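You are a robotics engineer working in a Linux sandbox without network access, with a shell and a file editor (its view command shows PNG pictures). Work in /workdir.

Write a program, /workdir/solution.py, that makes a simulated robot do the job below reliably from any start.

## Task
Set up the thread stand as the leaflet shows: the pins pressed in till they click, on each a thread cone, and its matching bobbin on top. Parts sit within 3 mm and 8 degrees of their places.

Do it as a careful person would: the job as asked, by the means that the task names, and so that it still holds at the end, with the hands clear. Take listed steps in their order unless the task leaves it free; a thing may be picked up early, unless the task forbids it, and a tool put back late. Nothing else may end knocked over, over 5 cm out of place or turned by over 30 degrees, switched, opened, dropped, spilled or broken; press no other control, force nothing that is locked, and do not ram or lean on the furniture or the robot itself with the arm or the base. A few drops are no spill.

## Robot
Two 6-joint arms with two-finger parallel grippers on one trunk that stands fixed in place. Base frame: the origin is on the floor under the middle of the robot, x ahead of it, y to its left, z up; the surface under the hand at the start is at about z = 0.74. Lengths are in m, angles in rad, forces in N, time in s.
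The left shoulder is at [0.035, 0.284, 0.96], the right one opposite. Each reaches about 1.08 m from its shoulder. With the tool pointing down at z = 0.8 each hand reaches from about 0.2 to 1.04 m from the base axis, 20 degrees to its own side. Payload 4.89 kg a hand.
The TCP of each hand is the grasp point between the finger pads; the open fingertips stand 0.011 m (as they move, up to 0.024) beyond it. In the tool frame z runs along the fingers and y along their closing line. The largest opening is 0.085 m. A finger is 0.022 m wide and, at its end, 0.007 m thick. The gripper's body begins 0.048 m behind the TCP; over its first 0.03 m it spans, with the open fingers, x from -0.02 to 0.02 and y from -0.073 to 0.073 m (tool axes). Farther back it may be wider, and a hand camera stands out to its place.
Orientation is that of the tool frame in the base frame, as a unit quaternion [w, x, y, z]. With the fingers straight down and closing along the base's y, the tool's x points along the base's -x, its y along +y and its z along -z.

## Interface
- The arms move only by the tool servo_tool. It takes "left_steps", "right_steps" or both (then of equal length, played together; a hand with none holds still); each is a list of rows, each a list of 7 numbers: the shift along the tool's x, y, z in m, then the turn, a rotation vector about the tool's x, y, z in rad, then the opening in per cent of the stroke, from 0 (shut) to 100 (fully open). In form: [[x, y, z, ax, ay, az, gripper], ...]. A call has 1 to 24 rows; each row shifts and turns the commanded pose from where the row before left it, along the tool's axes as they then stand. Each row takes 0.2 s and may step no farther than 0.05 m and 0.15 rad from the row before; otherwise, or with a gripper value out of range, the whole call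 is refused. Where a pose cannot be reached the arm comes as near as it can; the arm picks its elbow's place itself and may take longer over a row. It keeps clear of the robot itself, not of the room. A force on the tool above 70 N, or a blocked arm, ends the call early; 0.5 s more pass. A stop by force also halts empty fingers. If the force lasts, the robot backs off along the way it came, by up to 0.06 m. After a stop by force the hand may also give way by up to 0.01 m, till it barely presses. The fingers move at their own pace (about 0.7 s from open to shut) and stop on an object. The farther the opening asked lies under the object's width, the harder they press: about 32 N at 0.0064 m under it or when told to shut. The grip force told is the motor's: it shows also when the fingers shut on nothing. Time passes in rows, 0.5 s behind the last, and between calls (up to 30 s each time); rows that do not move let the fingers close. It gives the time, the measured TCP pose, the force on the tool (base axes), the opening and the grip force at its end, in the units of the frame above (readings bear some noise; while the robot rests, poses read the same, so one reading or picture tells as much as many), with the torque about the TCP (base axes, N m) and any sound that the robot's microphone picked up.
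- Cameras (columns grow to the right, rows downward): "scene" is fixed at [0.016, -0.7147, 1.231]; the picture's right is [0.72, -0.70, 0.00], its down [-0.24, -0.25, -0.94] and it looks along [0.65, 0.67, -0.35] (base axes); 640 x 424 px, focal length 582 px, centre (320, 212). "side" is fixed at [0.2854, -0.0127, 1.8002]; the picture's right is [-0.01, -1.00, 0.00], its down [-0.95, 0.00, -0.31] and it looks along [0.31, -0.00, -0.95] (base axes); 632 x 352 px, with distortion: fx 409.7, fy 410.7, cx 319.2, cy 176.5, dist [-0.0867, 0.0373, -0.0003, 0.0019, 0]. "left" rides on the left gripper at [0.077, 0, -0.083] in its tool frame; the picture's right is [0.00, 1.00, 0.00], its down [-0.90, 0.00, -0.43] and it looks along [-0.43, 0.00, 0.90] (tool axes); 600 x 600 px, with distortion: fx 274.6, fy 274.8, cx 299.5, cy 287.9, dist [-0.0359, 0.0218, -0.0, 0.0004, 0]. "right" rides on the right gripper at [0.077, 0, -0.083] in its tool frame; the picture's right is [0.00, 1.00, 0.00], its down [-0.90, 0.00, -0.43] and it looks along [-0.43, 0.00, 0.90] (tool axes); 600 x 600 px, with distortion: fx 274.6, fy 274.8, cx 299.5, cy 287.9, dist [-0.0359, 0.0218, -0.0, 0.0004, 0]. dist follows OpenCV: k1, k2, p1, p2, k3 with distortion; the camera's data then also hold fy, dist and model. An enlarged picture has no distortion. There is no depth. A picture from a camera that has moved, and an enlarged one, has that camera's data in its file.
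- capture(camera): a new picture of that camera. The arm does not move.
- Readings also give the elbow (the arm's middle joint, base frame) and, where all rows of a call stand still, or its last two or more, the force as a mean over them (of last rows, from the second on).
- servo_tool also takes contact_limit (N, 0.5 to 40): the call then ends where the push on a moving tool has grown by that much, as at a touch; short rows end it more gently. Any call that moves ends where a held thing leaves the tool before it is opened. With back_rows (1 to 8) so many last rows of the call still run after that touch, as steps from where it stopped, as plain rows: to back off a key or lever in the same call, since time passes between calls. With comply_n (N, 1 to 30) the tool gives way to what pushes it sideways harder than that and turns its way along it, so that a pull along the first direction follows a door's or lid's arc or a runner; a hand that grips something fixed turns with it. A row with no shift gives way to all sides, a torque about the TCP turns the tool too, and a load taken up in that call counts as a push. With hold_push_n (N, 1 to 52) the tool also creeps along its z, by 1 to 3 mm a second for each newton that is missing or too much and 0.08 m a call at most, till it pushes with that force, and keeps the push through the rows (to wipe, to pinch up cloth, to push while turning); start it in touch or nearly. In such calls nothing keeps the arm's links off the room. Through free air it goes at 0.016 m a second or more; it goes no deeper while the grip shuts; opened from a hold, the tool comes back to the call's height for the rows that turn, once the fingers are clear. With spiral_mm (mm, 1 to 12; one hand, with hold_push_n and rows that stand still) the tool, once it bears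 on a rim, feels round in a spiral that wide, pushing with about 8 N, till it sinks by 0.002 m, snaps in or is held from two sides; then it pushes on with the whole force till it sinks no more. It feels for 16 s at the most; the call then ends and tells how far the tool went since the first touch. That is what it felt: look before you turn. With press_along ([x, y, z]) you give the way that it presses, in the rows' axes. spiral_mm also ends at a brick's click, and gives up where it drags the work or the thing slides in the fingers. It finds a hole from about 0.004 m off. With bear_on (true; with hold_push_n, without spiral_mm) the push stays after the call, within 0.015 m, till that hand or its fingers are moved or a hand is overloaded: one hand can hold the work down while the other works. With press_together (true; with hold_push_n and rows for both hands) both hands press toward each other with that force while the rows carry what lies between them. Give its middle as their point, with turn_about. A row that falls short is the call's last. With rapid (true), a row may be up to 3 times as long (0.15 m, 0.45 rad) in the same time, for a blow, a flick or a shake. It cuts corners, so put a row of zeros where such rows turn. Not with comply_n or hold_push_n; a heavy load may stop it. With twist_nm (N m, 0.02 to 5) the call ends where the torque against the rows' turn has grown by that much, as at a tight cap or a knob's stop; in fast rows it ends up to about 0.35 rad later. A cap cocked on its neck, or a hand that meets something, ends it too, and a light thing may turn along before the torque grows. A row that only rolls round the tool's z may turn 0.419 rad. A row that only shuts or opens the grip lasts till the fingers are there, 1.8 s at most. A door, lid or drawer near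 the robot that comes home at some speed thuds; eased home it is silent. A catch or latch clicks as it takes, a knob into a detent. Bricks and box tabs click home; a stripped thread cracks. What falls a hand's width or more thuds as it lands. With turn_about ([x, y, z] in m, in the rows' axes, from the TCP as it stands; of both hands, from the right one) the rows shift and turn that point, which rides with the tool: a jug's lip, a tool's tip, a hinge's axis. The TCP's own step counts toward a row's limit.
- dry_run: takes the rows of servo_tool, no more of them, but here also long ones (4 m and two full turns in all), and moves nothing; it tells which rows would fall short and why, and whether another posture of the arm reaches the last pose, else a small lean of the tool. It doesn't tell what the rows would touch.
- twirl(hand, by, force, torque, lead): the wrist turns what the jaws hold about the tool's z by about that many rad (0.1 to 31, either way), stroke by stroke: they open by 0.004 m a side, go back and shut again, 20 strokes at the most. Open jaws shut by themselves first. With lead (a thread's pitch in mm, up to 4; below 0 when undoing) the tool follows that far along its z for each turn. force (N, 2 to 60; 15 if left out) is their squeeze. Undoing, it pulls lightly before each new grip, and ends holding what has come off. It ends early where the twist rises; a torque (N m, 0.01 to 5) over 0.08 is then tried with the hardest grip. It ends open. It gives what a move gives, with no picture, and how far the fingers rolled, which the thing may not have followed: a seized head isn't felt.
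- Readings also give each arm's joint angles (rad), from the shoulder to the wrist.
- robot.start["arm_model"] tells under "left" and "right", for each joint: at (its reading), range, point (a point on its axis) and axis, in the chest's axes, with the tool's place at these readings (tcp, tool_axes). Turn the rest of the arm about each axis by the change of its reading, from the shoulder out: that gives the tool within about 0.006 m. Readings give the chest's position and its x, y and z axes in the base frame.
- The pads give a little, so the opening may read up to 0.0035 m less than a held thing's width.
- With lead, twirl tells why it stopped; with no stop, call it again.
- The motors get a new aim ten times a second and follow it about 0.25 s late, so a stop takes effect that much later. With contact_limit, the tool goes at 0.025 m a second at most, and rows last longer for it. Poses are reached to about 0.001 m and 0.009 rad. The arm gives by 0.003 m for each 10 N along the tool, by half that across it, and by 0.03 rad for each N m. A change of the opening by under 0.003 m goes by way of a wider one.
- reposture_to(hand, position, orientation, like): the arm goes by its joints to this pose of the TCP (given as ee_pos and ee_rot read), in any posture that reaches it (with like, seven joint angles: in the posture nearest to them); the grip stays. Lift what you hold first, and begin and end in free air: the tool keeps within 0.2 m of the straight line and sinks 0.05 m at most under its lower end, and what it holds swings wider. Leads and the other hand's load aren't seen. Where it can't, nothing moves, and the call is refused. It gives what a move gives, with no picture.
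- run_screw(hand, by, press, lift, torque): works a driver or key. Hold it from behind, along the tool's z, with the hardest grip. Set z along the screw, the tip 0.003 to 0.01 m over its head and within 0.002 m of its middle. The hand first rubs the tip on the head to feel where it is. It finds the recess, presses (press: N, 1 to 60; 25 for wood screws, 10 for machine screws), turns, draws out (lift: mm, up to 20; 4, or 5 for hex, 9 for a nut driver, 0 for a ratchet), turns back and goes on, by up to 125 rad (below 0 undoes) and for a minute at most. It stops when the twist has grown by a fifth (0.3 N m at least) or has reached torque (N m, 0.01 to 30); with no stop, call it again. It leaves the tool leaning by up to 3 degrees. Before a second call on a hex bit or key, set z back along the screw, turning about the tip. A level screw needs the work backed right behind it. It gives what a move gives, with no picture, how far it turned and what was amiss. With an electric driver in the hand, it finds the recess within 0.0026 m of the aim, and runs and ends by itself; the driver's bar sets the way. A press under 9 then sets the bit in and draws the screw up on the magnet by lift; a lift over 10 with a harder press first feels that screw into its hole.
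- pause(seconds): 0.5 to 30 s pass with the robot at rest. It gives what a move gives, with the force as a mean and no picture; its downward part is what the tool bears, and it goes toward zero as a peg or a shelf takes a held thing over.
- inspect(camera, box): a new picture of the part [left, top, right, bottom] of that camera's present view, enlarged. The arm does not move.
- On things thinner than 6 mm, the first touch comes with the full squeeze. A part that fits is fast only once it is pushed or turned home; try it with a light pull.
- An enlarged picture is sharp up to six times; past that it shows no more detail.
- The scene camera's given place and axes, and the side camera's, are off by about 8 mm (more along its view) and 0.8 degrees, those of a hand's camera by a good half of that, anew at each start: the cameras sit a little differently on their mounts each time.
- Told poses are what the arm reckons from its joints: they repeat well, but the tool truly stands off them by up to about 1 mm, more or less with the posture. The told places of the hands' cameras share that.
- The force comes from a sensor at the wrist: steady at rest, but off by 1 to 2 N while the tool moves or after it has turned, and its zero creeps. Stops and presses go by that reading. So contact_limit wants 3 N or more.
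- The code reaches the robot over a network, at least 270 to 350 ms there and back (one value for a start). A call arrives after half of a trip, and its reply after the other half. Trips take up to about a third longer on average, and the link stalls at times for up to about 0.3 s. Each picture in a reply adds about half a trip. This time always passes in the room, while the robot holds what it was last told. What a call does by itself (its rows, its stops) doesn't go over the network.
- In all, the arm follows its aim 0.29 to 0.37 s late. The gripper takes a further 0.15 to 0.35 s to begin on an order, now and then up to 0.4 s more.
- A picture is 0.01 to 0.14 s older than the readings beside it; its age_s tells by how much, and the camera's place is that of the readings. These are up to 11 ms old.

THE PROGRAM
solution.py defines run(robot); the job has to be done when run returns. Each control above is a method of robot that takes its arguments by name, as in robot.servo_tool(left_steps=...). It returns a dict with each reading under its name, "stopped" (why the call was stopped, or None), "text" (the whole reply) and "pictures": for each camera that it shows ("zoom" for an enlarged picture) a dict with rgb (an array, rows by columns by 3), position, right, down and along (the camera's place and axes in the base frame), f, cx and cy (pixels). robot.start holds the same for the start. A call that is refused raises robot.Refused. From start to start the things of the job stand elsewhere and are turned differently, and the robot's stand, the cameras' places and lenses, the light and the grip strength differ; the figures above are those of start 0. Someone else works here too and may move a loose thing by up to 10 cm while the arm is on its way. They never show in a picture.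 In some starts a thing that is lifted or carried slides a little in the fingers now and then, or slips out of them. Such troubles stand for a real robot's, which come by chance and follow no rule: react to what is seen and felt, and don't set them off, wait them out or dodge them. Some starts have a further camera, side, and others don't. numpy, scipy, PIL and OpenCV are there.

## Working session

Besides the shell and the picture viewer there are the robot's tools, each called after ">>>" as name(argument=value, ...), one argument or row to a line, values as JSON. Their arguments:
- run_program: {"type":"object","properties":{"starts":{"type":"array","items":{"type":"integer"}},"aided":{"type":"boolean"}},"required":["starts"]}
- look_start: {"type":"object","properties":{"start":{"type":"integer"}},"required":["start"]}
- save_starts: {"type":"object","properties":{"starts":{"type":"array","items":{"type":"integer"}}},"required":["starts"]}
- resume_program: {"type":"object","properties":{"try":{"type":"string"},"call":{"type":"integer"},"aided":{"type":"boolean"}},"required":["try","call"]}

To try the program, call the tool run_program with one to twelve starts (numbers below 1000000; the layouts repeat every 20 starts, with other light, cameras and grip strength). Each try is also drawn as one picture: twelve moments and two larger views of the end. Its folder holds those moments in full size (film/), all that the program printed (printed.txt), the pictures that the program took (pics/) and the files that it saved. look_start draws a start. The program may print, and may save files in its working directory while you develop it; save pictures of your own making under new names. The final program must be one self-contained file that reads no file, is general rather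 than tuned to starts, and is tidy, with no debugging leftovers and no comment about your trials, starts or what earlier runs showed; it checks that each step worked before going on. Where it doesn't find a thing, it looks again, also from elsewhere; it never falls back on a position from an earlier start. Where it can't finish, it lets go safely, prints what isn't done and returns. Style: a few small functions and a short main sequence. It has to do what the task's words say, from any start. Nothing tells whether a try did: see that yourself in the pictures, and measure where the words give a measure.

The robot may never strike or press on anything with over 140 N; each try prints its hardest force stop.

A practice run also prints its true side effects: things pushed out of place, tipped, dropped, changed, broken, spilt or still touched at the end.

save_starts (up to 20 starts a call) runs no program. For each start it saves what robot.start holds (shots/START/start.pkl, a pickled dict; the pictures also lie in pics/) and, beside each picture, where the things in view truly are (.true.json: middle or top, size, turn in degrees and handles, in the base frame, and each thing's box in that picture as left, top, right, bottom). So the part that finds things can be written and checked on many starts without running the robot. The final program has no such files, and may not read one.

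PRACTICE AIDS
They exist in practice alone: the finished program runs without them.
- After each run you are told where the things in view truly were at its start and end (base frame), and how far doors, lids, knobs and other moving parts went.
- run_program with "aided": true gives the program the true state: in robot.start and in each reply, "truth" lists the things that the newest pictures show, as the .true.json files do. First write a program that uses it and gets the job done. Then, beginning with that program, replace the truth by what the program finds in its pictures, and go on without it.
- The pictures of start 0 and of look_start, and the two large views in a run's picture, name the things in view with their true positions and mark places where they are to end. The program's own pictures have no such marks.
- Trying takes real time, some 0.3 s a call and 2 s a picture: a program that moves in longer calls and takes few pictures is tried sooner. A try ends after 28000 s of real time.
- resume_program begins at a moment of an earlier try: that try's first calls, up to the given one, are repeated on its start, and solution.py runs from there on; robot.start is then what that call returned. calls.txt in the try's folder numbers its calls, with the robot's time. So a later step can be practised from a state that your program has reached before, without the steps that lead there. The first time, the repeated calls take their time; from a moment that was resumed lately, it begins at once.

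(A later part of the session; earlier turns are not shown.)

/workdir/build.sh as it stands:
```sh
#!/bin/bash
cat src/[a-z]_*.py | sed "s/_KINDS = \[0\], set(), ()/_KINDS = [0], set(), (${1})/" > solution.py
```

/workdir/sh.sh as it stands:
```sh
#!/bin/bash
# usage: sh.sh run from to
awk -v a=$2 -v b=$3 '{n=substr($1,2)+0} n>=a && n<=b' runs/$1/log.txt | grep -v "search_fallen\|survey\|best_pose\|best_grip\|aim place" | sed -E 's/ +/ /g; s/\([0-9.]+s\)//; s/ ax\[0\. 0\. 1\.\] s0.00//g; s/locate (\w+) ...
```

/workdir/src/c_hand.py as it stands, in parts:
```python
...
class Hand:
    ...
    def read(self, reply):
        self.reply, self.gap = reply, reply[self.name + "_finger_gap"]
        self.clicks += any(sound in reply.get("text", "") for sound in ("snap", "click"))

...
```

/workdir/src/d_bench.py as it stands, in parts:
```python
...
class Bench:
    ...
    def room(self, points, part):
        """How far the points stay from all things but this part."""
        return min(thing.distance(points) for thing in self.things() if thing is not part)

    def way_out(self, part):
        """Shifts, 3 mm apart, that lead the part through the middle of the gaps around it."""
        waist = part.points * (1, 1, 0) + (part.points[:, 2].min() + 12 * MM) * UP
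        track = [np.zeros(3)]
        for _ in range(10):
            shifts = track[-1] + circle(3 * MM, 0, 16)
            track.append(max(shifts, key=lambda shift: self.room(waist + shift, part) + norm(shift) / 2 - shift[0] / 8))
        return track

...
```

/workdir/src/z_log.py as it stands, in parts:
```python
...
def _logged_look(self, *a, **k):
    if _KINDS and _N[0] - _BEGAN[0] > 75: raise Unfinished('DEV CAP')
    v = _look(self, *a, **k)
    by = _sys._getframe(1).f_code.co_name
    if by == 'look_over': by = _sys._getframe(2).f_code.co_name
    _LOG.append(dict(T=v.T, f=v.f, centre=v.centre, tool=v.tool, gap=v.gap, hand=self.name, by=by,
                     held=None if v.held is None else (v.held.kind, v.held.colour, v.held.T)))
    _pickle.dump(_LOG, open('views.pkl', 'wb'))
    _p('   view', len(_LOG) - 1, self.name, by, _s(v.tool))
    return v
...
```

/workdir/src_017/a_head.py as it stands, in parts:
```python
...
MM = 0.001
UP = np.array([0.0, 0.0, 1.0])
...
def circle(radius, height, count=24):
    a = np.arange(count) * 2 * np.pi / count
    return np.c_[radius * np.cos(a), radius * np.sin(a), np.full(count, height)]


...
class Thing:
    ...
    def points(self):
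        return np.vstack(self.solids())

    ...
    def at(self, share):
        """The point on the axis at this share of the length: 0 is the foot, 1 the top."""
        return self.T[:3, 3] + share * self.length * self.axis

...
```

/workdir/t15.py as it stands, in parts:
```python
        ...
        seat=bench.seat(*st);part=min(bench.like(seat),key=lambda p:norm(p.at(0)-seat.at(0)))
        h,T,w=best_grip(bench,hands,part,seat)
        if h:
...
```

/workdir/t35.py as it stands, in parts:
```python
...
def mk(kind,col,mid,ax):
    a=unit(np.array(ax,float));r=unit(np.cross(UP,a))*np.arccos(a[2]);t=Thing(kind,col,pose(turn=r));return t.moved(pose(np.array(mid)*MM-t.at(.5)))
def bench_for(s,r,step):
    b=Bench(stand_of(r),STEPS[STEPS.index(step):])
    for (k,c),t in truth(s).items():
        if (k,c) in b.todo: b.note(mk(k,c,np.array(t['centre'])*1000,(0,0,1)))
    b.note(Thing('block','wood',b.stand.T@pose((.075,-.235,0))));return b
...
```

```bash
cd /workdir && cat > t41.py <<'E'
from t35 import *
b=bench_for(13,'016_start13',('bobbin','red'));s=b.stand.at(0)*1000
things=b.things();b.things=lambda:[t for t in things if t.kind in('stand','cone')]
def way(part,a,c,n):
    waist = part.points[::3] * (1, 1, 0) + (part.points[:, 2].min() + 12 * MM) * UP
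    track = [np.zeros(3)]
    for _ in range(n):
        track.append(max(track[-1] + circle(3 * MM, 0, 16), key=lambda shift: b.room(waist + shift, part) + norm(shift) *a - shift[0] *c))
    return track[-1]*1000
for a,c in ((.5,.125),(.5,.33),(.25,.33),(.3,.5),(0,.5)):
  out=[]
  for x,y,z,ax in ((-13,30,28,(0,0,1)),(-13,45,28,(0,0,1)),(-11,-48,35,(-.67,.74,0)),(-10,-25,35,(.72,-.69,0)),(-31,-30,35,(.39,-.92,0)),(-7,15,35,(1,0,0)),(8,28,50,(0,0,1)),(60,28,50,(0,0,1)),(30,40,57,(.6,.8,0)),(82,10,6,(0,0,1))):
    p=mk('bobbin','red',s+(x,y,z),ax);e=way(p,a,c,12);out.append('(%d,%d)>(%d,%d)'%(x,y,x+e[0],y+e[1]))
  print(a,c,*out)
E
python t41.py
```

```text
0.5 0.125 (-13,30)>(-45,37) (-13,45)>(-45,36) (-11,-48)>(-20,-33) (-10,-25)>(-39,-37) (-31,-30)>(-21,-33) (-7,15)>(-13,37) (8,28)>(-24,36) (60,28)>(76,59) (30,40)>(-5,41) (82,10)>(118,10)
0.5 0.33 (-13,30)>(-45,37) (-13,45)>(-45,36) (-11,-48)>(-39,-37) (-10,-25)>(-39,-37) (-31,-30)>(-59,-41) (-7,15)>(-26,36) (8,28)>(-24,36) (60,28)>(76,58) (30,40)>(-5,41) (82,10)>(118,10)
0.25 0.33 (-13,30)>(-45,37) (-13,45)>(-45,36) (-11,-48)>(-38,-38) (-10,-25)>(-39,-37) (-31,-30)>(-60,-40) (-7,15)>(-26,36) (8,28)>(-24,36) (60,28)>(64,38) (30,40)>(-5,41) (82,10)>(118,10)
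0.3 0.5 (-13,30)>(-45,37) (-13,45)>(-45,36) (-11,-48)>(-38,-37) (-10,-25)>(-39,-37) (-31,-30)>(-60,-40) (-7,15)>(-26,36) (8,28)>(-25,37) (60,28)>(33,37) (30,40)>(-5,41) (82,10)>(118,10)
0 0.5 (-13,30)>(-45,37) (-13,45)>(-45,36) (-11,-48)>(-38,-37) (-10,-25)>(-39,-37) (-31,-30)>(-60,-40) (-7,15)>(-26,36) (8,28)>(-25,37) (60,28)>(33,37) (30,40)>(-5,41) (82,10)>(118,10)
```

```bash
cd /workdir && python - <<'E'
s=open('src/d_bench.py').read()
s=s.replace('''that lead the part through the middle of the gaps around it."""''','''that lead the part toward the robot through the middle of the gaps."""''')
s=s.replace('''        for _ in range(10):
            shifts = track[-1] + circle(3 * MM, 0, 16)
            track.append(max(shifts, key=lambda shift: self.room(waist + shift, part) + norm(shift) / 2 - shift[0] / 8))''','''        for _ in range(12):
            shifts = track[-1] + circle(3 * MM, 0, 16)
            track.append(max(shifts, key=lambda shift: self.room(waist + shift, part) - shift[0] / 2))''')
open('src/d_bench.py','w').write(s)
s=open('src/e_task.py').read()
s=s.replace("for _ in range(10):\n        seat","for _ in range(15):\n        seat")
open('src/e_task.py','w').write(s)
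E
sed -i 's/h,T,w=best_grip(bench,hands,part,seat)$/h,T,w=best_grip(bench,hands,part,seat) or (None,)*3/' t15.py; timeout 550 python t15.py | cut -c1-220
```

```text
0 [ 0.69 -0.03] r r r r r r r l l l l l r r r r r l 9
1 [0.64 0.02] l r r r r r l l l l l l r r r r l r 8
2 [ 0.64 -0.03] r r r r r r l l l l l l r l r l l r 9
3 [ 0.64 -0.03] r r r r r r l l l l l l r r rp0.25(1.8 1.1) l r l 9
4 [0.74 0.02] rp-0.25 r r r r r l l l l l l r rp-0.25 l r l r 8
5 [0.64 0.07] r r l r r r l l l r r l r r l l l r 10
6 [0.64 0.02] l r r r r r l l l l l l l r l r r r 9
7 [ 0.64 -0.13] r r r r r r r l l l r r r l r l r r 8
8 [ 0.64 -0.03] r r r r r r r l l l l l r l l l l r 9
9 [ 0.64 -0.03] r r r r r r r r l l l l r l l r l r 8
10 [0.74 0.02] rp-0.25 r r r r r l l l l l l r rp-0.25 l r l l 8
11 [ 0.64 -0.03] r r r r r r r l l r l l r l r r l l(1.5 1.0) 9
12 [ 0.69 -0.08] r r r r r r l l r l l l r r r l r r 8
13 [0.64 0.02] l r r r r r l l l l l r r r l r r l 9
14 [ 0.69 -0.13] r r r r r r l l lp-0.25 l r l r l r r r l 8
15 [ 0.74 -0.13] r r r r r r l r rp-0.25 l l lp-0.25 r r r r l r 8
16 [ 0.64 -0.03] r r r r r r r r l r l l r r l r r r 8
17 [0.69 0.07] lp-0.25 r r r r r l r l l r l r r r r r r 9
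18 [ 0.69 -0.08] r r r r r r l l r r l l r r r r r r 8
19 [0.69 0.07] lp-0.25 r r r r r l l l l l l r r l r l l 9
```

```bash
cd /workdir && sed -i 's/_BEGAN\[0\] > 75/_BEGAN[0] > 110/' src/z_log.py && ./build.sh "'bobbin'," && grep -n "_KINDS = " solution.py
```

```text
1063:_DROP, _DROPPED, _KINDS = [0], set(), ('bobbin',)
```

>>> run_program(
  starts=[2,5,8,10,14,19],
)

```text
start 2: the program ran to its end; ended at 1085 s after 442 calls; force stops 0; side effects: none; picture: runs/024_start2/film.png
truly, at the start (base frame, m): red thread cone middle [0.698, 0.311, 0.771], turned -133.0 degrees; large red bobbin middle [0.749, -0.449, 0.746], turned -151.0 degrees; orange thread cone middle [0.48, 0.051, 0.771], turned -86.0 degrees; large orange bobbin middle [0.572, -0.285, 0.749], turned -53.0 degrees; yellow thread cone middle [0.501, 0.117, 0.771], turned 124.0 degrees; large yellow bobbin middle [0.57, -0.398, 0.749], turned -141.0 degrees; green thread cone middle [0.776, -0.028, 0.771], turned 177.0 degrees; large green bobbin middle [0.513, -0.332, 0.749], turned 142.0 degrees; blue thread cone middle [0.448, 0.239, 0.771], turned -149.0 degrees; large blue bobbin middle [0.763, 0.024, 0.749], turned 101.0 degrees; purple thread cone middle [0.66, 0.167, 0.771], turned -131.0 degrees; large purple bobbin middle [0.445, -0.265, 0.748], turned 81.0 degrees; spool pin middle [0.688, -0.217, 0.798], turned -90.0 degrees; spool pin middle [0.688, -0.265, 0.798], turned -90.0 degrees; spool pin middle [0.688, -0.313, 0.798], turned -90.0 degrees; spool pin middle [0.736, -0.217, 0.798], turned -90.0 degrees
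truly, at the end (base frame, m): red thread cone middle [0.671, 0.045, 0.824], turned -163.0 degrees; large red bobbin middle [0.671, 0.045, 0.858], turned 168.0 degrees; orange thread cone middle [0.671, -0.029, 0.824], turned -93.0 degrees; large orange bobbin middle [0.671, -0.03, 0.858], turned -117.0 degrees; yellow thread cone middle [0.67, -0.104, 0.824], turned 125.0 degrees; large yellow bobbin middle [0.67, -0.104, 0.858], turned -158.0 degrees; green thread cone middle [0.603, 0.045, 0.802], turned 176.0 degrees; large green bobbin middle [0.603, 0.045, 0.836], turned 158.0 degrees; blue thread cone middle [0.603, -0.03, 0.802], turned -164.0 degrees; large blue bobbin middle [0.603, -0.029, 0.836], turned 99.0 degrees; purple thread cone middle [0.603, -0.103, 0.802], turned -145.0 degrees; large purple bobbin middle [0.603, -0.103, 0.836], turned -163.0 degrees; spool pin middle [0.671, 0.044, 0.824], turned -105.0 degrees; spool pin middle [0.671, -0.104, 0.824], turned -90.0 degrees; spool pin middle [0.603, -0.03, 0.802], turned -74.0 degrees; spool pin middle [0.671, -0.03, 0.824], turned -105.0 degrees
The thread stand is set up.
t [442, 1084.9] cpu 213

start 5: the program ran to its end; ended at 1109 s after 457 calls; force stops 0; side effects: none; picture: runs/024_start5/film.png
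truly, at the start (base frame, m): red thread cone middle [0.686, 0.402, 0.771], turned -95.0 degrees; large red bobbin middle [0.762, -0.003, 0.749], turned -127.0 degrees; orange thread cone middle [0.773, 0.384, 0.771], turned -26.0 degrees; large orange bobbin middle [0.47, 0.182, 0.749], turned -27.0 degrees; yellow thread cone middle [0.513, 0.251, 0.771], turned -64.0 degrees; large yellow bobbin middle [0.441, -0.037, 0.748], turned -81.0 degrees; green thread cone middle [0.592, 0.246, 0.771], turned -17.0 degrees; large green bobbin middle [0.482, -0.115, 0.749], turned -145.0 degrees; blue thread cone middle [0.748, 0.075, 0.771], turned 87.0 degrees; large blue bobbin middle [0.509, 0.007, 0.749], turned 79.0 degrees; purple thread cone middle [0.523, 0.07, 0.771], turned 37.0 degrees; large purple bobbin middle [0.479, -0.192, 0.749], turned 99.0 degrees; spool pin middle [0.688, -0.117, 0.798], turned -90.0 degrees; spool pin middle [0.688, -0.165, 0.798], turned -90.0 degrees; spool pin middle [0.688, -0.213, 0.798], turned -90.0 degrees; spool pin middle [0.736, -0.117, 0.798], turned -90.0 degrees
truly, at the end (base frame, m): red thread cone middle [0.671, 0.144, 0.824], turned -126.0 degrees; large red bobbin middle [0.671, 0.143, 0.858], turned 161.0 degrees; orange thread cone middle [0.671, 0.07, 0.824], turned -54.0 degrees; large orange bobbin middle [0.671, 0.07, 0.858], turned 38.0 degrees; yellow thread cone middle [0.671, -0.004, 0.824], turned -79.0 degrees; large yellow bobbin middle [0.671, -0.003, 0.858], turned 44.0 degrees; green thread cone middle [0.602, 0.145, 0.802], turned -32.0 degrees; large green bobbin middle [0.602, 0.145, 0.836], turned -158.0 degrees; blue thread cone middle [0.604, 0.069, 0.802], turned 104.0 degrees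; large blue bobbin middle [0.604, 0.069, 0.836], turned 126.0 degrees; purple thread cone middle [0.602, -0.004, 0.802], turned 51.0 degrees; large purple bobbin middle [0.602, -0.004, 0.836], turned 123.0 degrees; spool pin middle [0.671, 0.144, 0.824], turned -90.0 degrees; spool pin middle [0.671, -0.004, 0.824], turned -90.0 degrees; spool pin middle [0.603, 0.07, 0.802], turned -90.0 degrees; spool pin middle [0.671, 0.07, 0.824], turned -90.0 degrees
The thread stand is set up.
t [457, 1109.2] cpu 209

start 8: the program ran to its end; ended at 1018 s after 424 calls; force stops 0; side effects: none; picture: runs/024_start8/film.png
truly, at the start (base frame, m): red thread cone middle [0.521, 0.267, 0.771], turned -72.0 degrees; large red bobbin middle [0.541, -0.447, 0.746], turned 146.0 degrees; orange thread cone middle [0.763, 0.135, 0.771], turned -5.0 degrees; large orange bobbin middle [0.501, -0.325, 0.749], turned 109.0 degrees; yellow thread cone middle [0.482, 0.173, 0.771], turned -46.0 degrees; large yellow bobbin middle [0.459, 0.052, 0.749], turned 71.0 degrees; green thread cone middle [0.519, 0.075, 0.771], turned 179.0 degrees; large green bobbin middle [0.567, -0.203, 0.749], turned 168.0 degrees; blue thread cone middle [0.754, 0.292, 0.771], turned 36.0 degrees; large blue bobbin middle [0.758, 0.002, 0.749], turned 138.0 degrees; purple thread cone middle [0.658, 0.251, 0.771], turned -139.0 degrees; large purple bobbin middle [0.515, -0.03, 0.749], turned -18.0 degrees; spool pin middle [0.688, -0.217, 0.798], turned -90.0 degrees; spool pin middle [0.688, -0.265, 0.798], turned -90.0 degrees; spool pin middle [0.688, -0.313, 0.798], turned -90.0 degrees; spool pin middle [0.736, -0.217, 0.798], turned -90.0 degrees
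truly, at the end (base frame, m): red thread cone middle [0.671, 0.044, 0.824], turned -86.0 degrees; large red bobbin middle [0.672, 0.044, 0.858], turned 154.0 degrees; orange thread cone middle [0.671, -0.029, 0.824], turned -35.0 degrees; large orange bobbin middle [0.671, -0.03, 0.858], turned 103.0 degrees; yellow thread cone middle [0.671, -0.103, 0.824], turned -61.0 degrees; large yellow bobbin middle [0.671, -0.103, 0.858], turned -21.0 degrees; green thread cone middle [0.603, 0.045, 0.802], turned 178.0 degrees; large green bobbin middle [0.604, 0.045, 0.836], turned 134.0 degrees; blue thread cone middle [0.603, -0.029, 0.802], turned 6.0 degrees; large blue bobbin middle [0.603, -0.029, 0.836], turned 135.0 degrees; purple thread cone middle [0.602, -0.104, 0.802], turned -154.0 degrees; large purple bobbin middle [0.603, -0.104, 0.836], turned -26.0 degrees; spool pin middle [0.671, 0.044, 0.824], turned -105.0 degrees; spool pin middle [0.671, -0.104, 0.825], turned -105.0 degrees; spool pin middle [0.603, -0.03, 0.802], turned -89.0 degrees; spool pin middle [0.671, -0.03, 0.824], turned -105.0 degrees
The thread stand is set up.
t [424, 1017.7] cpu 178

start 10: the program ran to its end; ended at 1257 s after 510 calls; force stops 0; side effects: none; picture: runs/024_start10/film.png
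truly, at the start (base frame, m): red thread cone middle [0.569, 0.332, 0.771], turned -137.0 degrees; large red bobbin middle [0.856, -0.314, 0.749], turned -65.0 degrees; orange thread cone middle [0.675, 0.21, 0.771], turned 14.0 degrees; large orange bobbin middle [0.886, -0.035, 0.749], turned 165.0 degrees; yellow thread cone middle [0.574, 0.189, 0.771], turned 87.0 degrees; large yellow bobbin middle [0.585, -0.152, 0.749], turned 169.0 degrees; green thread cone middle [0.75, 0.338, 0.771], turned -29.0 degrees; large green bobbin middle [0.714, -0.207, 0.749], turned 8.0 degrees; blue thread cone middle [0.833, 0.35, 0.771], turned 108.0 degrees; large blue bobbin middle [0.546, 0.05, 0.749], turned -103.0 degrees; purple thread cone middle [0.849, 0.129, 0.771], turned 2.0 degrees; large purple bobbin middle [0.67, -0.156, 0.749], turned -43.0 degrees; spool pin middle [0.788, -0.167, 0.798], turned -90.0 degrees; spool pin middle [0.788, -0.215, 0.798], turned -90.0 degrees; spool pin middle [0.788, -0.263, 0.798], turned -90.0 degrees; spool pin middle [0.836, -0.167, 0.798], turned -90.0 degrees
truly, at the end (base frame, m): red thread cone middle [0.771, 0.094, 0.824], turned -167.0 degrees; large red bobbin middle [0.772, 0.094, 0.858], turned -95.0 degrees; orange thread cone middle [0.771, 0.02, 0.826], turned -1.0 degrees; large orange bobbin middle [0.771, 0.02, 0.86], turned 150.0 degrees; yellow thread cone middle [0.772, -0.053, 0.824], turned 73.0 degrees; large yellow bobbin middle [0.772, -0.053, 0.858], turned 157.0 degrees; green thread cone middle [0.703, 0.095, 0.802], turned -57.0 degrees; large green bobbin middle [0.703, 0.095, 0.836], turned 6.0 degrees; blue thread cone middle [0.703, 0.021, 0.802], turned 83.0 degrees; large blue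 bobbin middle [0.704, 0.02, 0.836], turned -36.0 degrees; purple thread cone middle [0.704, -0.053, 0.802], turned -11.0 degrees; large purple bobbin middle [0.704, -0.053, 0.836], turned -141.0 degrees; spool pin middle [0.771, 0.095, 0.825], turned -44.0 degrees; spool pin middle [0.772, -0.053, 0.824], turned -90.0 degrees; spool pin middle [0.703, 0.021, 0.802], turned -89.0 degrees; spool pin middle [0.772, 0.021, 0.827], turned -87.0 degrees
The thread stand is set up.
t [510, 1256.9] cpu 245

start 14: the program ran to its end; ended at 1015 s after 431 calls; force stops 0; side effects: none; picture: runs/024_start14/film.png
truly, at the start (base frame, m): red thread cone middle [0.59, 0.224, 0.771], turned -149.0 degrees; large red bobbin middle [0.602, -0.363, 0.749], turned 68.0 degrees; orange thread cone middle [0.69, 0.115, 0.771], turned 21.0 degrees; large orange bobbin middle [0.507, -0.194, 0.749], turned -9.0 degrees; yellow thread cone middle [0.842, 0.184, 0.771], turned -61.0 degrees; large yellow bobbin middle [0.496, -0.312, 0.749], turned -141.0 degrees; green thread cone middle [0.519, 0.002, 0.771], turned 138.0 degrees; large green bobbin middle [0.664, -0.326, 0.749], turned -178.0 degrees; blue thread cone middle [0.811, -0.061, 0.771], turned -109.0 degrees; large blue bobbin middle [0.844, -0.155, 0.749], turned -35.0 degrees; purple thread cone middle [0.827, 0.073, 0.771], turned -78.0 degrees; large purple bobbin middle [0.544, -0.147, 0.749], turned 52.0 degrees; spool pin middle [0.738, -0.317, 0.798], turned -90.0 degrees; spool pin middle [0.738, -0.365, 0.798], turned -90.0 degrees; spool pin middle [0.738, -0.413, 0.798], turned -90.0 degrees; spool pin middle [0.786, -0.317, 0.798], turned -90.0 degrees
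truly, at the end (base frame, m): red thread cone middle [0.721, -0.057, 0.824], turned -180.0 degrees; large red bobbin middle [0.721, -0.057, 0.858], turned 93.0 degrees; orange thread cone middle [0.722, -0.13, 0.824], turned 6.0 degrees; large orange bobbin middle [0.721, -0.13, 0.858], turned 3.0 degrees; yellow thread cone middle [0.722, -0.204, 0.824], turned -90.0 degrees; large yellow bobbin middle [0.722, -0.204, 0.858], turned -124.0 degrees; green thread cone middle [0.654, -0.056, 0.802], turned 137.0 degrees; large green bobbin middle [0.654, -0.056, 0.836], turned -138.0 degrees; blue thread cone middle [0.653, -0.13, 0.802], turned -109.0 degrees; large blue bobbin middle [0.653, -0.13, 0.836], turned -15.0 degrees; purple thread cone middle [0.654, -0.204, 0.802], turned -97.0 degrees; large purple bobbin middle [0.654, -0.204, 0.836], turned 45.0 degrees; spool pin middle [0.721, -0.056, 0.824], turned -90.0 degrees; spool pin middle [0.721, -0.204, 0.824], turned -75.0 degrees; spool pin middle [0.653, -0.13, 0.802], turned -90.0 degrees; spool pin middle [0.721, -0.13, 0.824], turned -90.0 degrees
The thread stand is set up.
t [431, 1014.5] cpu 184

start 19: the program ran to its end; ended at 1228 s after 473 calls; force stops 0; side effects: none; picture: runs/024_start19/film.png
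truly, at the start (base frame, m): red thread cone middle [0.758, 0.405, 0.771], turned 104.0 degrees; large red bobbin middle [0.816, 0.031, 0.749], turned -151.0 degrees; orange thread cone middle [0.503, 0.346, 0.771], turned 158.0 degrees; large orange bobbin middle [0.742, -0.281, 0.749], turned 172.0 degrees; yellow thread cone middle [0.506, 0.252, 0.771], turned -131.0 degrees; large yellow bobbin middle [0.541, 0.081, 0.749], turned -42.0 degrees; green thread cone middle [0.633, 0.352, 0.771], turned 16.0 degrees; large green bobbin middle [0.838, -0.067, 0.749], turned 86.0 degrees; blue thread cone middle [0.835, 0.166, 0.771], turned -97.0 degrees; large blue bobbin middle [0.532, -0.283, 0.749], turned -90.0 degrees; purple thread cone middle [0.788, 0.3, 0.771], turned 142.0 degrees; large purple bobbin middle [0.52, -0.241, 0.749], turned -70.0 degrees; spool pin middle [0.738, -0.117, 0.798], turned -90.0 degrees; spool pin middle [0.738, -0.165, 0.798], turned -90.0 degrees; spool pin middle [0.738, -0.213, 0.798], turned -90.0 degrees; spool pin middle [0.786, -0.117, 0.798], turned -90.0 degrees
truly, at the end (base frame, m): red thread cone middle [0.721, 0.143, 0.824], turned 75.0 degrees; large red bobbin middle [0.721, 0.144, 0.858], turned 66.0 degrees; orange thread cone middle [0.722, 0.07, 0.824], turned 130.0 degrees; large orange bobbin middle [0.721, 0.07, 0.858], turned 173.0 degrees; yellow thread cone middle [0.722, -0.004, 0.824], turned -144.0 degrees; large yellow bobbin middle [0.722, -0.004, 0.858], turned 108.0 degrees; green thread cone middle [0.653, 0.144, 0.802], turned -6.0 degrees; large green bobbin middle [0.654, 0.144, 0.836], turned -25.0 degrees; blue thread cone middle [0.652, 0.071, 0.802], turned -114.0 degrees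; large blue bobbin middle [0.653, 0.071, 0.836], turned -33.0 degrees; purple thread cone middle [0.653, -0.004, 0.802], turned 112.0 degrees; large purple bobbin middle [0.654, -0.005, 0.836], turned -48.0 degrees; spool pin middle [0.721, 0.144, 0.824], turned -29.0 degrees; spool pin middle [0.721, -0.004, 0.824], turned -90.0 degrees; spool pin middle [0.653, 0.07, 0.802], turned -90.0 degrees; spool pin middle [0.721, 0.07, 0.824], turned -105.0 degrees
The thread stand is set up.
t [473, 1227.8] cpu 258
```

```bash
cd /workdir; grep -n "pin orange\|pin red" runs/024_start10/log.txt | cut -c1-150; ./sh.sh 024_start10 40 90 230 | grep -v " view "
```

```text
84:#48 t=135 aim place  right pin red -> T[769.5  93.1 865.2][ 0.256 -0.251  0.001] (0.6s)
93:#55 t=148 place place  right pin red -> True (0.7s)
115:#64 t=168 aim place  right pin orange -> T[771.2  19.6 865.9][0.786 0.008 0.001] (0.5s)
124:#71 t=181 place place  right pin orange -> True (0.6s)
#40 r 11 [ 785. -166.3 924.9] F [0.5, 0.7, 0.5] gap 20.4 0.0 
#41 pick -> pin/white@[ 788.1 -166.8 748.9] ax[ 0.005 -0.001 1. ] s0.94 
#42 r 6 [ 785.6 -165.6 888.1] F [0.5, 0.3, 0.9] gap 20.4 0.0 
#43 pick -> pin/white@[ 788.2 -167. 748.8] ax[ 0.006 -0. 1. ] s0.95 
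#44 r 2 [ 785.7 -165.6 886.8] F [0.6, 0.9, 0.4] gap 20.4 0.0 
#45 r 3 cl4 [ 786.1 -165.5 838. ] F [0.1, -0.4, 0.8] gap 20.4 0.1 
#46 r 1 [ 786.1 -165.5 838. ] F [-0.2, -0.3, 0.2] gap 6.0 25.5 
#46 pick -> right 
#47 r 18 [768.4 92.8 907.2] F [-1.3, 0.2, -0.5] gap 6.0 25.2 
#48 see_load -> pin/white@[771.6 93.6 818. ] ax[ 0.001 -0.004 1. ] s0.97 
#48 see_load -> pin/white@[771.7 93.7 817.6] ax[ 0.006 -0.002 1. ] s0.97 
#48 aim -> hole/dark@[771.1 93.8 787. ] ax[0. 0. 1.] s0.99 
#49 r 2 [767.7 93. 881. ] F [-1.9, 0.2, 0.1] gap 6.0 24.9 
#50 r 1 cl4 [768. 93.4 869.7] F [0.0, -0.4, -3.1] gap 6.0 25.3 stopped in row 1 (right hand): TOUCH
#51 r 1 [768.1 93.5 871.3] F [-0.2, -0.5, -2.6] gap 6.0 25.4 
#52 r 2 cl30 [768.1 93.3 864.1] F [-1.1, -0.1, 8.2] gap 6.0 25.4 heard: snap
#53 r 2 [768.2 93.1 864.3] F [0.5, 1.2, -3.8] gap 6.0 24.8 
#53 insert place right T[769.5 93.1 865.2][ 0.256 -0.251 0.001] -> True 
#54 r 1 [768.3 93.2 864.1] F [0.1, 0.8, 0.5] gap 20.0 0.1 
#55 r 3 [768. 93.3 927.3] F [0.3, 0.8, -0.4] gap 20.0 0.1 
#55 place place right pin red -> True 
#55 choose -> (pin/white@[ 836.1 -166.8 749. ] ax[0.003 0.001 1. ] s0.92 pin/white@[771.1 19.8 775. ]) 
#56 r 12 [ 835.6 -166.5 925.4] F [-0.5, 1.7, -0.8] gap 20.0 0.1 
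#57 pick -> pin/white@[ 836. -166.6 748.9] ax[0.004 0.001 1. ] s0.89 
#58 r 6 [ 834.9 -166.2 885.4] F [-1.1, 1.4, -0.4] gap 20.0 0.1 
#59 pick -> pin/white@[ 836. -166.5 749. ] ax[0.003 0.001 1. ] s0.91 
#60 r 2 [ 834.8 -166.1 886.4] F [-0.8, 0.3, -1.4] gap 20.0 0.0 
#61 r 3 cl4 [ 834.7 -167.4 839. ] F [0.2, 0.5, 1.2] gap 20.0 0.1 
#62 r 1 [ 834.7 -167.4 839. ] F [0.1, 0.7, 1.5] gap 5.6 25.1 
#62 pick -> right 
#63 r 15 [769.2 19.8 906.4] F [0.2, 0.6, 1.5] gap 5.6 25.4 
#64 see_load -> pin/white@[770.9 20.2 816.3] ax[0.002 0.004 1. ] s0.93 
#64 see_load -> pin/white@[770.9 20.1 816.7] ax[-0. 0.001 1. ] s0.93 
#64 aim -> hole/dark@[771.4 20.1 787. ] ax[0. 0. 1.] s0.99 
#65 r 2 [769.6 19.7 882. ] F [-0.6, 0.3, 1.2] gap 5.6 25.5 
#66 r 1 cl4 [769.7 19.5 870.4] F [0.7, 1.0, -3.9] gap 5.6 25.5 stopped in row 1 (right hand): TOUCH
#67 r 1 [769.6 19.3 871.9] F [0.5, 0.7, -3.5] gap 5.6 24.8 
#68 r 2 cl30 [770. 19.8 865.1] F [-0.9, -1.0, 8.7] gap 5.6 25.1 heard: snap
#69 r 2 [770.1 19.8 865.1] F [0.7, -0.4, -5.0] gap 5.6 25.4 
#69 insert place right T[771.2 19.6 865.9][0.786 0.008 0.001] -> True 
#70 r 1 [770.2 19.8 865.1] F [0.4, -0.5, 0.0] gap 20.0 0.0 
#71 r 3 [769.9 19.6 925.6] F [-0.4, -0.6, -0.2] gap 20.0 0.0 
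#71 place place right pin orange -> True 
#71 choose -> (pin/white@[ 788. -214.5 749. ] ax[ 0.004 -0.001 1. ] s0.81 pin/white@[771.3 -53.9 775. ]) 
#72 r 11 [ 787.1 -214.2 924.7] F [-0.3, -0.4, 0.1] gap 20.0 0.1 
#73 pick -> pin/white@[ 788.2 -214.5 748.8] ax[0.004 0. 1. ] s0.85 
#74 r 6 [ 786.9 -213.9 886.1] F [0.7, 0.0, 0.2] gap 20.0 0.1 
#75 pick -> pin/white@[ 788.3 -214.5 748.7] ax[0.004 0.001 1. ] s0.91 
#76 r 2 [ 786.5 -215.1 885. ] F [0.7, -0.4, 0.1] gap 20.0 0.0 
#77 r 3 cl4 [ 787. -214.9 838.3] F [-0.9, 0.2, 1.1] gap 20.0 0.1 
#78 r 1 [ 787. -214.9 838.3] F [-0.3, 0.1, 0.5] gap 5.6 24.7 
#78 pick -> right 
#79 r 15 [770.4 -53.8 906.4] F [-0.5, -0.5, 0.8] gap 5.6 25.4 
#80 see_load -> pin/white@[771.5 -53.8 817.8] ax[ 0.002 -0.001 1. ] s0.95 
#80 see_load -> pin/white@[771.7 -53.6 817. ] ax[0.005 0.003 1. ] s0.95 
#80 aim -> hole/dark@[771.2 -53.8 787. ] ax[0. 0. 1.] s0.99 
#81 r 2 [769.3 -53.6 880.5] F [-1.3, 0.0, 0.7] gap 5.6 25.4 
#82 r 1 cl4 [769.9 -54.2 870.1] F [0.7, 0.0, -3.6] gap 5.6 26.0 stopped in row 1 (right hand): TOUCH
#83 r 1 [769.9 -54.1 871.1] F [-0.3, -0.3, -3.3] gap 5.6 25.4 
#84 r 2 cl30 [770.4 -54. 864.2] F [-1.5, -0.6, 8.9] gap 5.6 25.5 heard: snap
#85 r 2 [770.5 -53.9 864.5] F [0.5, 0.0, -4.3] gap 5.6 26.3 
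#85 insert place right T[771.3 -54. 865.1][ 0.777 -0. 0.001] -> True 
#86 r 1 [770.5 -54. 864.3] F [0.3, -0.3, -0.3] gap 20.0 0.1 
#87 r 3 [769.7 -53.4 924.5] F [-0.5, -0.1, -0.5] gap 20.0 0.0 
#87 place place right pin yellow -> True 
#87 choose -> (pin/white@[ 836.1 -214.6 749. ] ax[ 0.003 -0.001 1. ] s0.90 pin/white@[703.3 94.2 753. ]) 
#88 r 10 [ 835.5 -213.8 924.9] F [0.6, 0.1, 0.6] gap 20.0 0.0 
#89 pick -> pin/white@[ 836.4 -214.7 748.9] ax[0.003 0.001 1. ] s0.88 
#90 r 6 [ 835.1 -214.6 886.1] F [-0.1, -0.1, -0.8] gap 20.0 0.1 
```

```bash
cd /workdir && grep -E "heard" runs/024_start10/log.txt | sed -E 's/ +/ /g' | cut -c1-220; ./sh.sh 024_start10 100 520 170 | grep -E "sits ->|_clear|DEVDROP|note|hold_push|pick -> None"
```

```text
#52 t=143 servo r 2 {'contact_limit': 30} [768.1 93.3 864.1] F [-1.1, -0.1, 8.2] gap 6.0 25.4 heard: snap
#68 t=175 servo r 2 {'contact_limit': 30} [770. 19.8 865.1] F [-0.9, -1.0, 8.7] gap 5.6 25.1 heard: snap
#84 t=208 servo r 2 {'contact_limit': 30} [770.4 -54. 864.2] F [-1.5, -0.6, 8.9] gap 5.6 25.5 heard: snap
#100 t=241 servo r 2 {'contact_limit': 30} [702.6 94.2 842.4] F [-1.7, 0.1, 8.9] gap 5.6 24.9 heard: snap
#116 t=275 servo r 2 {'contact_limit': 30} [702.5 20.2 843. ] F [-0.4, 0.2, 8.4] gap 6.0 25.5 heard: snap
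#132 t=307 servo r 2 {'contact_limit': 30} [702.7 -53.6 842.5] F [-0.5, -0.9, 9.7] gap 5.6 24.9 heard: snap
#235 t=539 servo r 17 [776.9 80.4 930.2] F [-0.3, 0.6, 0.0] gap 30.0 0.1 heard: thud
#303 t=722 servo r 10 [779.2 23.8 931.3] F [0.2, -0.1, 0.4] gap 30.0 0.1 heard: thud
#340 t=818 servo l 9 [718. -91.3 927.9] F [0.0, -0.1, -0.2] gap 30.4 0.1 heard: thud
#406 t=978 servo l 7 [596.4 35.4 928.4] F [0.3, -0.3, -0.2] gap 30.4 0.1 heard: thud
#151 sits -> cone/red@[771.5 92.5 796.5] ax[ 0.007 -0.002 1. ] s0.95 
#166 sits -> cone/orange@[771.4 19. 796. ] ax[-0. 0. 1.] s0.94 
#181 sits -> cone/yellow@[770.7 -54.7 795.9] ax[ 0.002 -0.002 1. ] s0.94 
#196 sits -> cone/green@[703.5 94.2 774.1] ax[0.008 0.013 1. ] s0.96 
#211 sits -> cone/blue@[702.6 19.7 773.9] ax[-0. -0.004 1. ] s0.95 
#226 sits -> cone/purple@[702.5 -54.3 773.9] ax[0.003 0.001 1. ] s0.96 
#234 DEVDROP at row 13 of 19
#240 sits -> bobbin/red@[768.8 97.5 852.8] ax[0.001 0. 1. ] s0.37 
#244 note bobbin/red@[843.6 5.8 739.7] ax[-0.24 -0.135 0.961] s0.89
#248 l 13 {'hold_push_n': 4} [859.4 30.3 778.5] F [-3.0, -6.1, 4.8] gap 0.0 19.8 
#249 drag_clear mount (right left) bobbin/red@[843.6 5.8 739.7] ax[-0.24 -0.135 0.961] s0.89 -> True 
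#253 note bobbin/red@[860.6 26.2 740.5] ax[-0.25 0.114 0.961] s0.90
#267 pick -> None 
#279 pick -> None 
#294 sits -> bobbin/red@[772.5 93.1 852.5] ax[ 0. -0.003 1. ] s0.84 
#302 DEVDROP at row 6 of 12
#308 sits -> bobbin/orange@[768.7 18.1 849.2] ax[-0.002 -0. 1. ] s0.46 
#317 note bobbin/orange@[821.4 25.4 742.6] ax[-0.2 0.047 0.979] s0.82
#332 sits -> bobbin/orange@[771.3 19.1 854.2] ax[ 0.001 -0.002 1. ] s0.90 
#339 DEVDROP at row 5 of 14
#345 sits -> bobbin/yellow@[766.7 -53.6 847.6] ax[0. 0. 1.] s0.51 
#349 note bobbin/yellow@[ 601.9 -151.9 742.5] ax[-0.151 0.045 0.988] s0.94
#364 sits -> bobbin/yellow@[772.4 -54.1 852.2] ax[ 0.001 -0.001 1. ] s0.88 
#372 DEVDROP at row 14 of 16
#378 sits -> bobbin/green@[699.7 94.1 829.7] ax[0. 0.001 1. ] s0.34 
#383 note bobbin/green@[717.7 174.8 742.7] ax[-0.092 0.002 0.996] s0.91
#398 sits -> bobbin/green@[703.8 94.5 830. ] ax[0.002 0.002 1. ] s0.86 
#405 DEVDROP at row 3 of 14
#411 sits -> bobbin/blue@[699.2 23.5 825.2] ax[-0. -0.001 1. ] s0.40 
#415 note bobbin/blue@[550.9 49.2 743.3] ax[-0.19 0.011 0.982] s0.91
#430 sits -> bobbin/blue@[703.7 19.4 829.9] ax[0.001 0.001 1. ] s0.85 
#437 DEVDROP at row 8 of 11
#443 sits -> bobbin/purple@[690.5 -44.5 824.9] ax[-0. -0. 1.] s0.50 
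#447 note bobbin/purple@[709.5 -87.8 764.7] ax[-0.093 0. 0.996] s0.90
#456 pick -> None 
#466 pick -> None 
#475 pick -> None 
#485 pick -> None 
#489 r 13 {'hold_push_n': 4} [ 674.8 -102.8 799.1] F [2.8, 0.8, 7.4] gap 0.0 21.7 
#490 drag_clear mount (right left) bobbin/purple@[708.7 -86.8 765. ] ax[0.002 0. 1. ] s0.92 -> True 
#494 note bobbin/purple@[ 674.7 -150.1 742.7] ax[-0.16 0.033 0.987] s0.91
#509 sits -> bobbin/purple@[704.6 -52.6 829.7] ax[0. 0.001 1. ] s0.82 
```

```bash
cd /workdir && ./sh.sh 024_start10 244 332 130 | grep -v "see_load\|choose\|sits\|place\|pick -> b"
```

```text
#244 view 64 right hunt T[846.6 -16.9 929.1][-0.001 -0.004 0.001]
#244 note bobbin/red@[843.6 5.8 739.7] ax[-0.24 -0.135 0.961] s0.89
#245 r 19 [ 418.9 -519.6 1041.4] F [-3.3, 0.5, -1.6] gap 38.8 0.1 
#246 l 22 [839.6 5.9 924.2] F [-1.5, -1.0, 1.1] gap 0.0 20.0 
#247 l 4 cl4 [840. 6.3 783.2] F [0.1, -0.3, -0.8] gap 0.0 19.9 stopped in row 4 (left hand): TOUCH
#248 l 13 {'hold_push_n': 4} [859.4 30.3 778.5] F [-3.0, -6.1, 4.8] gap 0.0 19.8 
#249 l 5 [859.6 33.7 921.6] F [-0.1, -0.2, -0.6] gap 0.0 19.7 
#249 drag_clear mount (right left) bobbin/red@[843.6 5.8 739.7] ax[-0.24 -0.135 0.961] s0.89 -> True 
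#250 l 8 [ 837.9 65.7 1017. ] F [-0.5, -0.6, -0.8] gap 0.0 19.6 
#252 l 8 [860.1 45.8 928.7] F [-0.2, -0.4, -0.4] gap 0.0 20.3 
#253 view 66 left hunt T[860.7 45.3 929. ][-0.003 -0. -0. ]
#253 note bobbin/red@[860.6 26.2 740.5] ax[-0.25 0.114 0.961] s0.90
#254 l 24 [859.3 33.3 926.1] F [2.8, 5.5, -2.1] gap 38.8 0.0 
#255 l 10 [858.1 29.9 924.8] F [3.1, 6.2, -2.1] gap 38.8 0.0 
#256 view 67 left pick T[858.7 29.8 925.1][3.137 0. 0.117]
#257 l 24 [855. 30.3 924.5] F [1.3, 2.5, -1.3] gap 38.8 0.1 
#258 l 24 [854.2 30.3 924.5] F [0.9, 2.1, -1.5] gap 38.8 0.0 
#259 l 13 [870.7 30.6 794.3] F [-0.1, -0.3, -0.3] gap 38.8 0.0 
#260 view 68 left pick T[871.3 30.2 794.8][ 0.053 0.077 -0.055]
#261 l 24 [868.7 31.1 902.2] F [0.0, 0.1, -0.4] gap 38.8 0.0 
#262 l 11 [889.8 30.4 774.1] F [-0.1, -1.5, 0.4] gap 38.8 0.1 
#263 l 2 cl4 [890.6 30. 769.9] F [-0.1, -0.3, 0.5] gap 38.8 0.0 stopped in row 1 (left hand): TOUCH
#264 l 1 [890.7 30. 771. ] F [0.0, 0.1, -0.1] gap 38.8 0.2 
#265 l 1 [890.7 30. 771.1] F [0.1, 0.1, -0.1] gap 0.0 21.8 
#266 l 1 [890.7 30. 771.1] F [0.0, 0.2, 0.0] gap 38.8 0.1 
#267 l 5 [888.9 31.1 886.5] F [-0.1, -0.3, -0.2] gap 38.8 0.0 
#267 pick -> None 
#268 l 24 [887.1 31.2 886.7] F [0.0, 0.0, -0.3] gap 38.8 0.1 
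#269 l 10 [885.8 32.5 885.8] F [0.0, 0.1, -0.3] gap 38.8 0.1 
#270 view 69 left pick T[886.1 32.5 885.9][ 0.467 0.139 -0.125]
#271 l 24 [883. 33.2 905.7] F [0.1, 0.6, -0.6] gap 38.8 0.1 
#272 l 5 [878.6 23.9 779.1] F [-0.7, 0.7, 6.6] gap 39.2 1.0 
#273 view 70 left pick T[879.3 23.5 778.9][ 0.466 0.131 -0.128]
#274 l 24 [877.3 24.8 922.2] F [0.3, -0.5, 0.0] gap 38.8 0.1 
#275 l 15 [875.3 25.2 921.8] F [0.4, 0.5, -0.2] gap 38.8 0.0 
#276 l 2 cl4 [880. 23.4 895. ] F [0.0, 0.1, 0.0] gap 38.8 0.1 
#277 l 1 [880. 23.4 895.2] F [0.3, 0.2, -0.4] gap 0.0 22.2 
#278 l 1 [880. 23.4 895.2] F [0.3, -0.1, -0.4] gap 38.8 0.1 
#279 l 5 [866.7 29. 962.4] F [-0.3, 0.0, -0.6] gap 38.8 0.0 
#279 pick -> None 
#280 l 14 [860.2 22.4 962.2] F [-2.3, -3.5, 1.1] gap 38.8 0.0 
#281 view 71 left pick T[860.8 22.1 962.5][ 1.272 -0.241 -0.195]
#282 l 13 [857.4 32. 795.1] F [-1.1, -1.9, 0.6] gap 38.8 0.1 
#283 view 72 left pick T[858. 31.7 795.1][ 1.328 0.249 -0.001]
#284 l 2 [857.3 32. 795.1] F [-1.1, -1.8, 0.8] gap 38.8 0.0 
#285 l 2 cl4 [857.1 32.3 768.9] F [0.3, -0.4, 0.0] gap 38.8 0.0 
#286 l 1 [857.1 32.3 769.1] F [-0.2, -0.2, 1.1] gap 25.2 26.8 
#286 pick -> left 
#287 l 11 [775.2 112.5 925.5] F [0.1, -0.1, -0.5] gap 25.2 26.5 
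#288 view 73 left aim T[775.6 112.4 925.9][1.31 0.251 0.002]
#288 aim -> cone/red@[771.6 93.1 796. ] ax[ 0. -0. 1.] s0.94 
#289 l 2 [773.1 97.9 904.1] F [-0.1, -0.1, -0.6] gap 25.2 26.6 
#290 l 1 cl4 [773.3 98.3 877.9] F [-0.4, -0.2, 1.2] gap 25.2 27.0 stopped in row 1 (left hand): TOUCH
#291 l 1 [773.4 98.2 878. ] F [-0.1, -0.7, 0.1] gap 25.2 27.0 
#292 l 1 [773.4 98.2 878. ] F [-0.2, -0.3, 0.3] gap 39.2 0.1 
#293 l 3 [773.1 97.9 926. ] F [0.9, -0.1, 0.1] gap 39.2 0.1 
#295 l 17 [ 418. 518.5 1040.5] F [2.1, 3.2, -0.1] gap 39.2 0.1 
#296 r 22 [881.3 -39.4 925.3] F [-5.1, 1.7, -1.6] gap 38.8 0.0 
#297 view 75 right pick T[882.7 -39.2 926.7][ 0.787 -0.251 0.003]
#298 r 9 [881.4 -39.2 795. ] F [-5.7, 2.6, -1.7] gap 38.8 0.1 
#299 view 76 right pick T[883. -39. 796.3][ 0.782 -0.245 -0.001]
#300 r 2 [881.5 -38.1 793.9] F [-5.3, 1.1, -2.0] gap 38.8 0.2 
#301 r 2 cl4 [881.9 -37.6 766.8] F [0.5, 0.5, 0.8] gap 38.8 0.1 
#302 r 1 [881.9 -37.5 767.3] F [-0.2, 0.7, 1.9] gap 25.2 26.6 
#302 pick -> right 
#302 DEVDROP at row 6 of 12
#303 r 10 [779.2 23.8 931.3] F [0.2, -0.1, 0.4] gap 30.0 0.1 heard: thud
#304 r 4 [779. 23.9 931.5] F [0.7, -0.3, 1.2] gap 0.0 20.7 
#305 r 1 [779. 23.9 931.4] F [0.7, -0.2, 0.6] gap 0.0 20.8 
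#306 r 1 [778.6 23.2 931.5] F [0.9, 0.0, 1.0] gap 38.8 0.2 
#307 r 2 [778.6 23.2 931.5] F [0.7, -0.1, 0.9] gap 38.8 0.0 
#309 r 11 [ 793.2 8.9 1018.5] F [1.9, -0.7, 0.3] gap 38.8 0.0 
#311 r 9 [ 835.9 -100.7 934.7] F [2.1, -0.4, 0.8] gap 38.8 0.0 
#312 view 79 right hunt T[ 837.4 -100.8 936.1][-0.002 0.004 -0.002]
#313 r 18 [ 418.2 -520.1 1037.5] F [2.8, -0.2, 0.7] gap 38.8 0.0 
#314 l 20 [ 856.8 127.9 1023.4] F [1.9, 3.6, 0.0] gap 39.2 0.1 
#316 l 9 [851.2 28.9 928.5] F [1.8, 3.2, 0.1] gap 39.2 0.1 
#317 view 81 left hunt T[851.5 28.3 928.7][ 0.001 0.003 -0.002]
#317 note bobbin/orange@[821.4 25.4 742.6] ax[-0.2 0.047 0.979] s0.82
#318 l 6 [820.6 27.3 924.4] F [1.9, 3.5, -0.2] gap 39.2 0.0 
#319 view 82 left pick T[821.1 26.7 924.5][-0.008 0.044 -0.048]
#320 l 9 [820. 27.3 796.8] F [1.4, 3.4, 0.0] gap 39.2 0.1 
#321 view 83 left pick T[820.4 26.9 796.8][ 0.001 0.051 -0.046]
#322 l 2 [820.9 27.2 796.3] F [2.0, 3.6, -0.3] gap 39.2 0.0 
#323 l 2 cl4 [821.1 27.2 767.6] F [-0.8, -0.4, -0.3] gap 39.2 0.1 
#324 l 1 [821.2 27.4 768.9] F [0.2, 0.2, 1.9] gap 24.8 27.4 
#324 pick -> left 
#325 l 11 [790.7 19.8 925.2] F [0.1, 0.2, -0.8] gap 24.8 27.1 
#326 view 84 left aim T[791.1 19.3 925.5][-0.004 0.25 0. ]
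#326 aim -> cone/orange@[771.7 19.6 796. ] ax[0. 0. 1.] s0.78 
#327 l 3 [772.9 20. 904.4] F [0.4, -0.6, -0.3] gap 24.8 26.6 
#328 l 1 cl4 [773.3 19.9 879.4] F [0.4, 0.7, 0.7] gap 24.8 26.7 stopped in row 1 (left hand): TOUCH
#329 l 1 [773.3 19.9 879.4] F [0.5, 0.8, 0.6] gap 24.8 27.6 
#330 l 1 [773.3 19.9 879.5] F [0.3, 0.5, 0.5] gap 38.8 0.1 
#331 l 3 [773.1 19.8 924.2] F [-0.3, 0.4, -0.1] gap 38.8 0.1 
```

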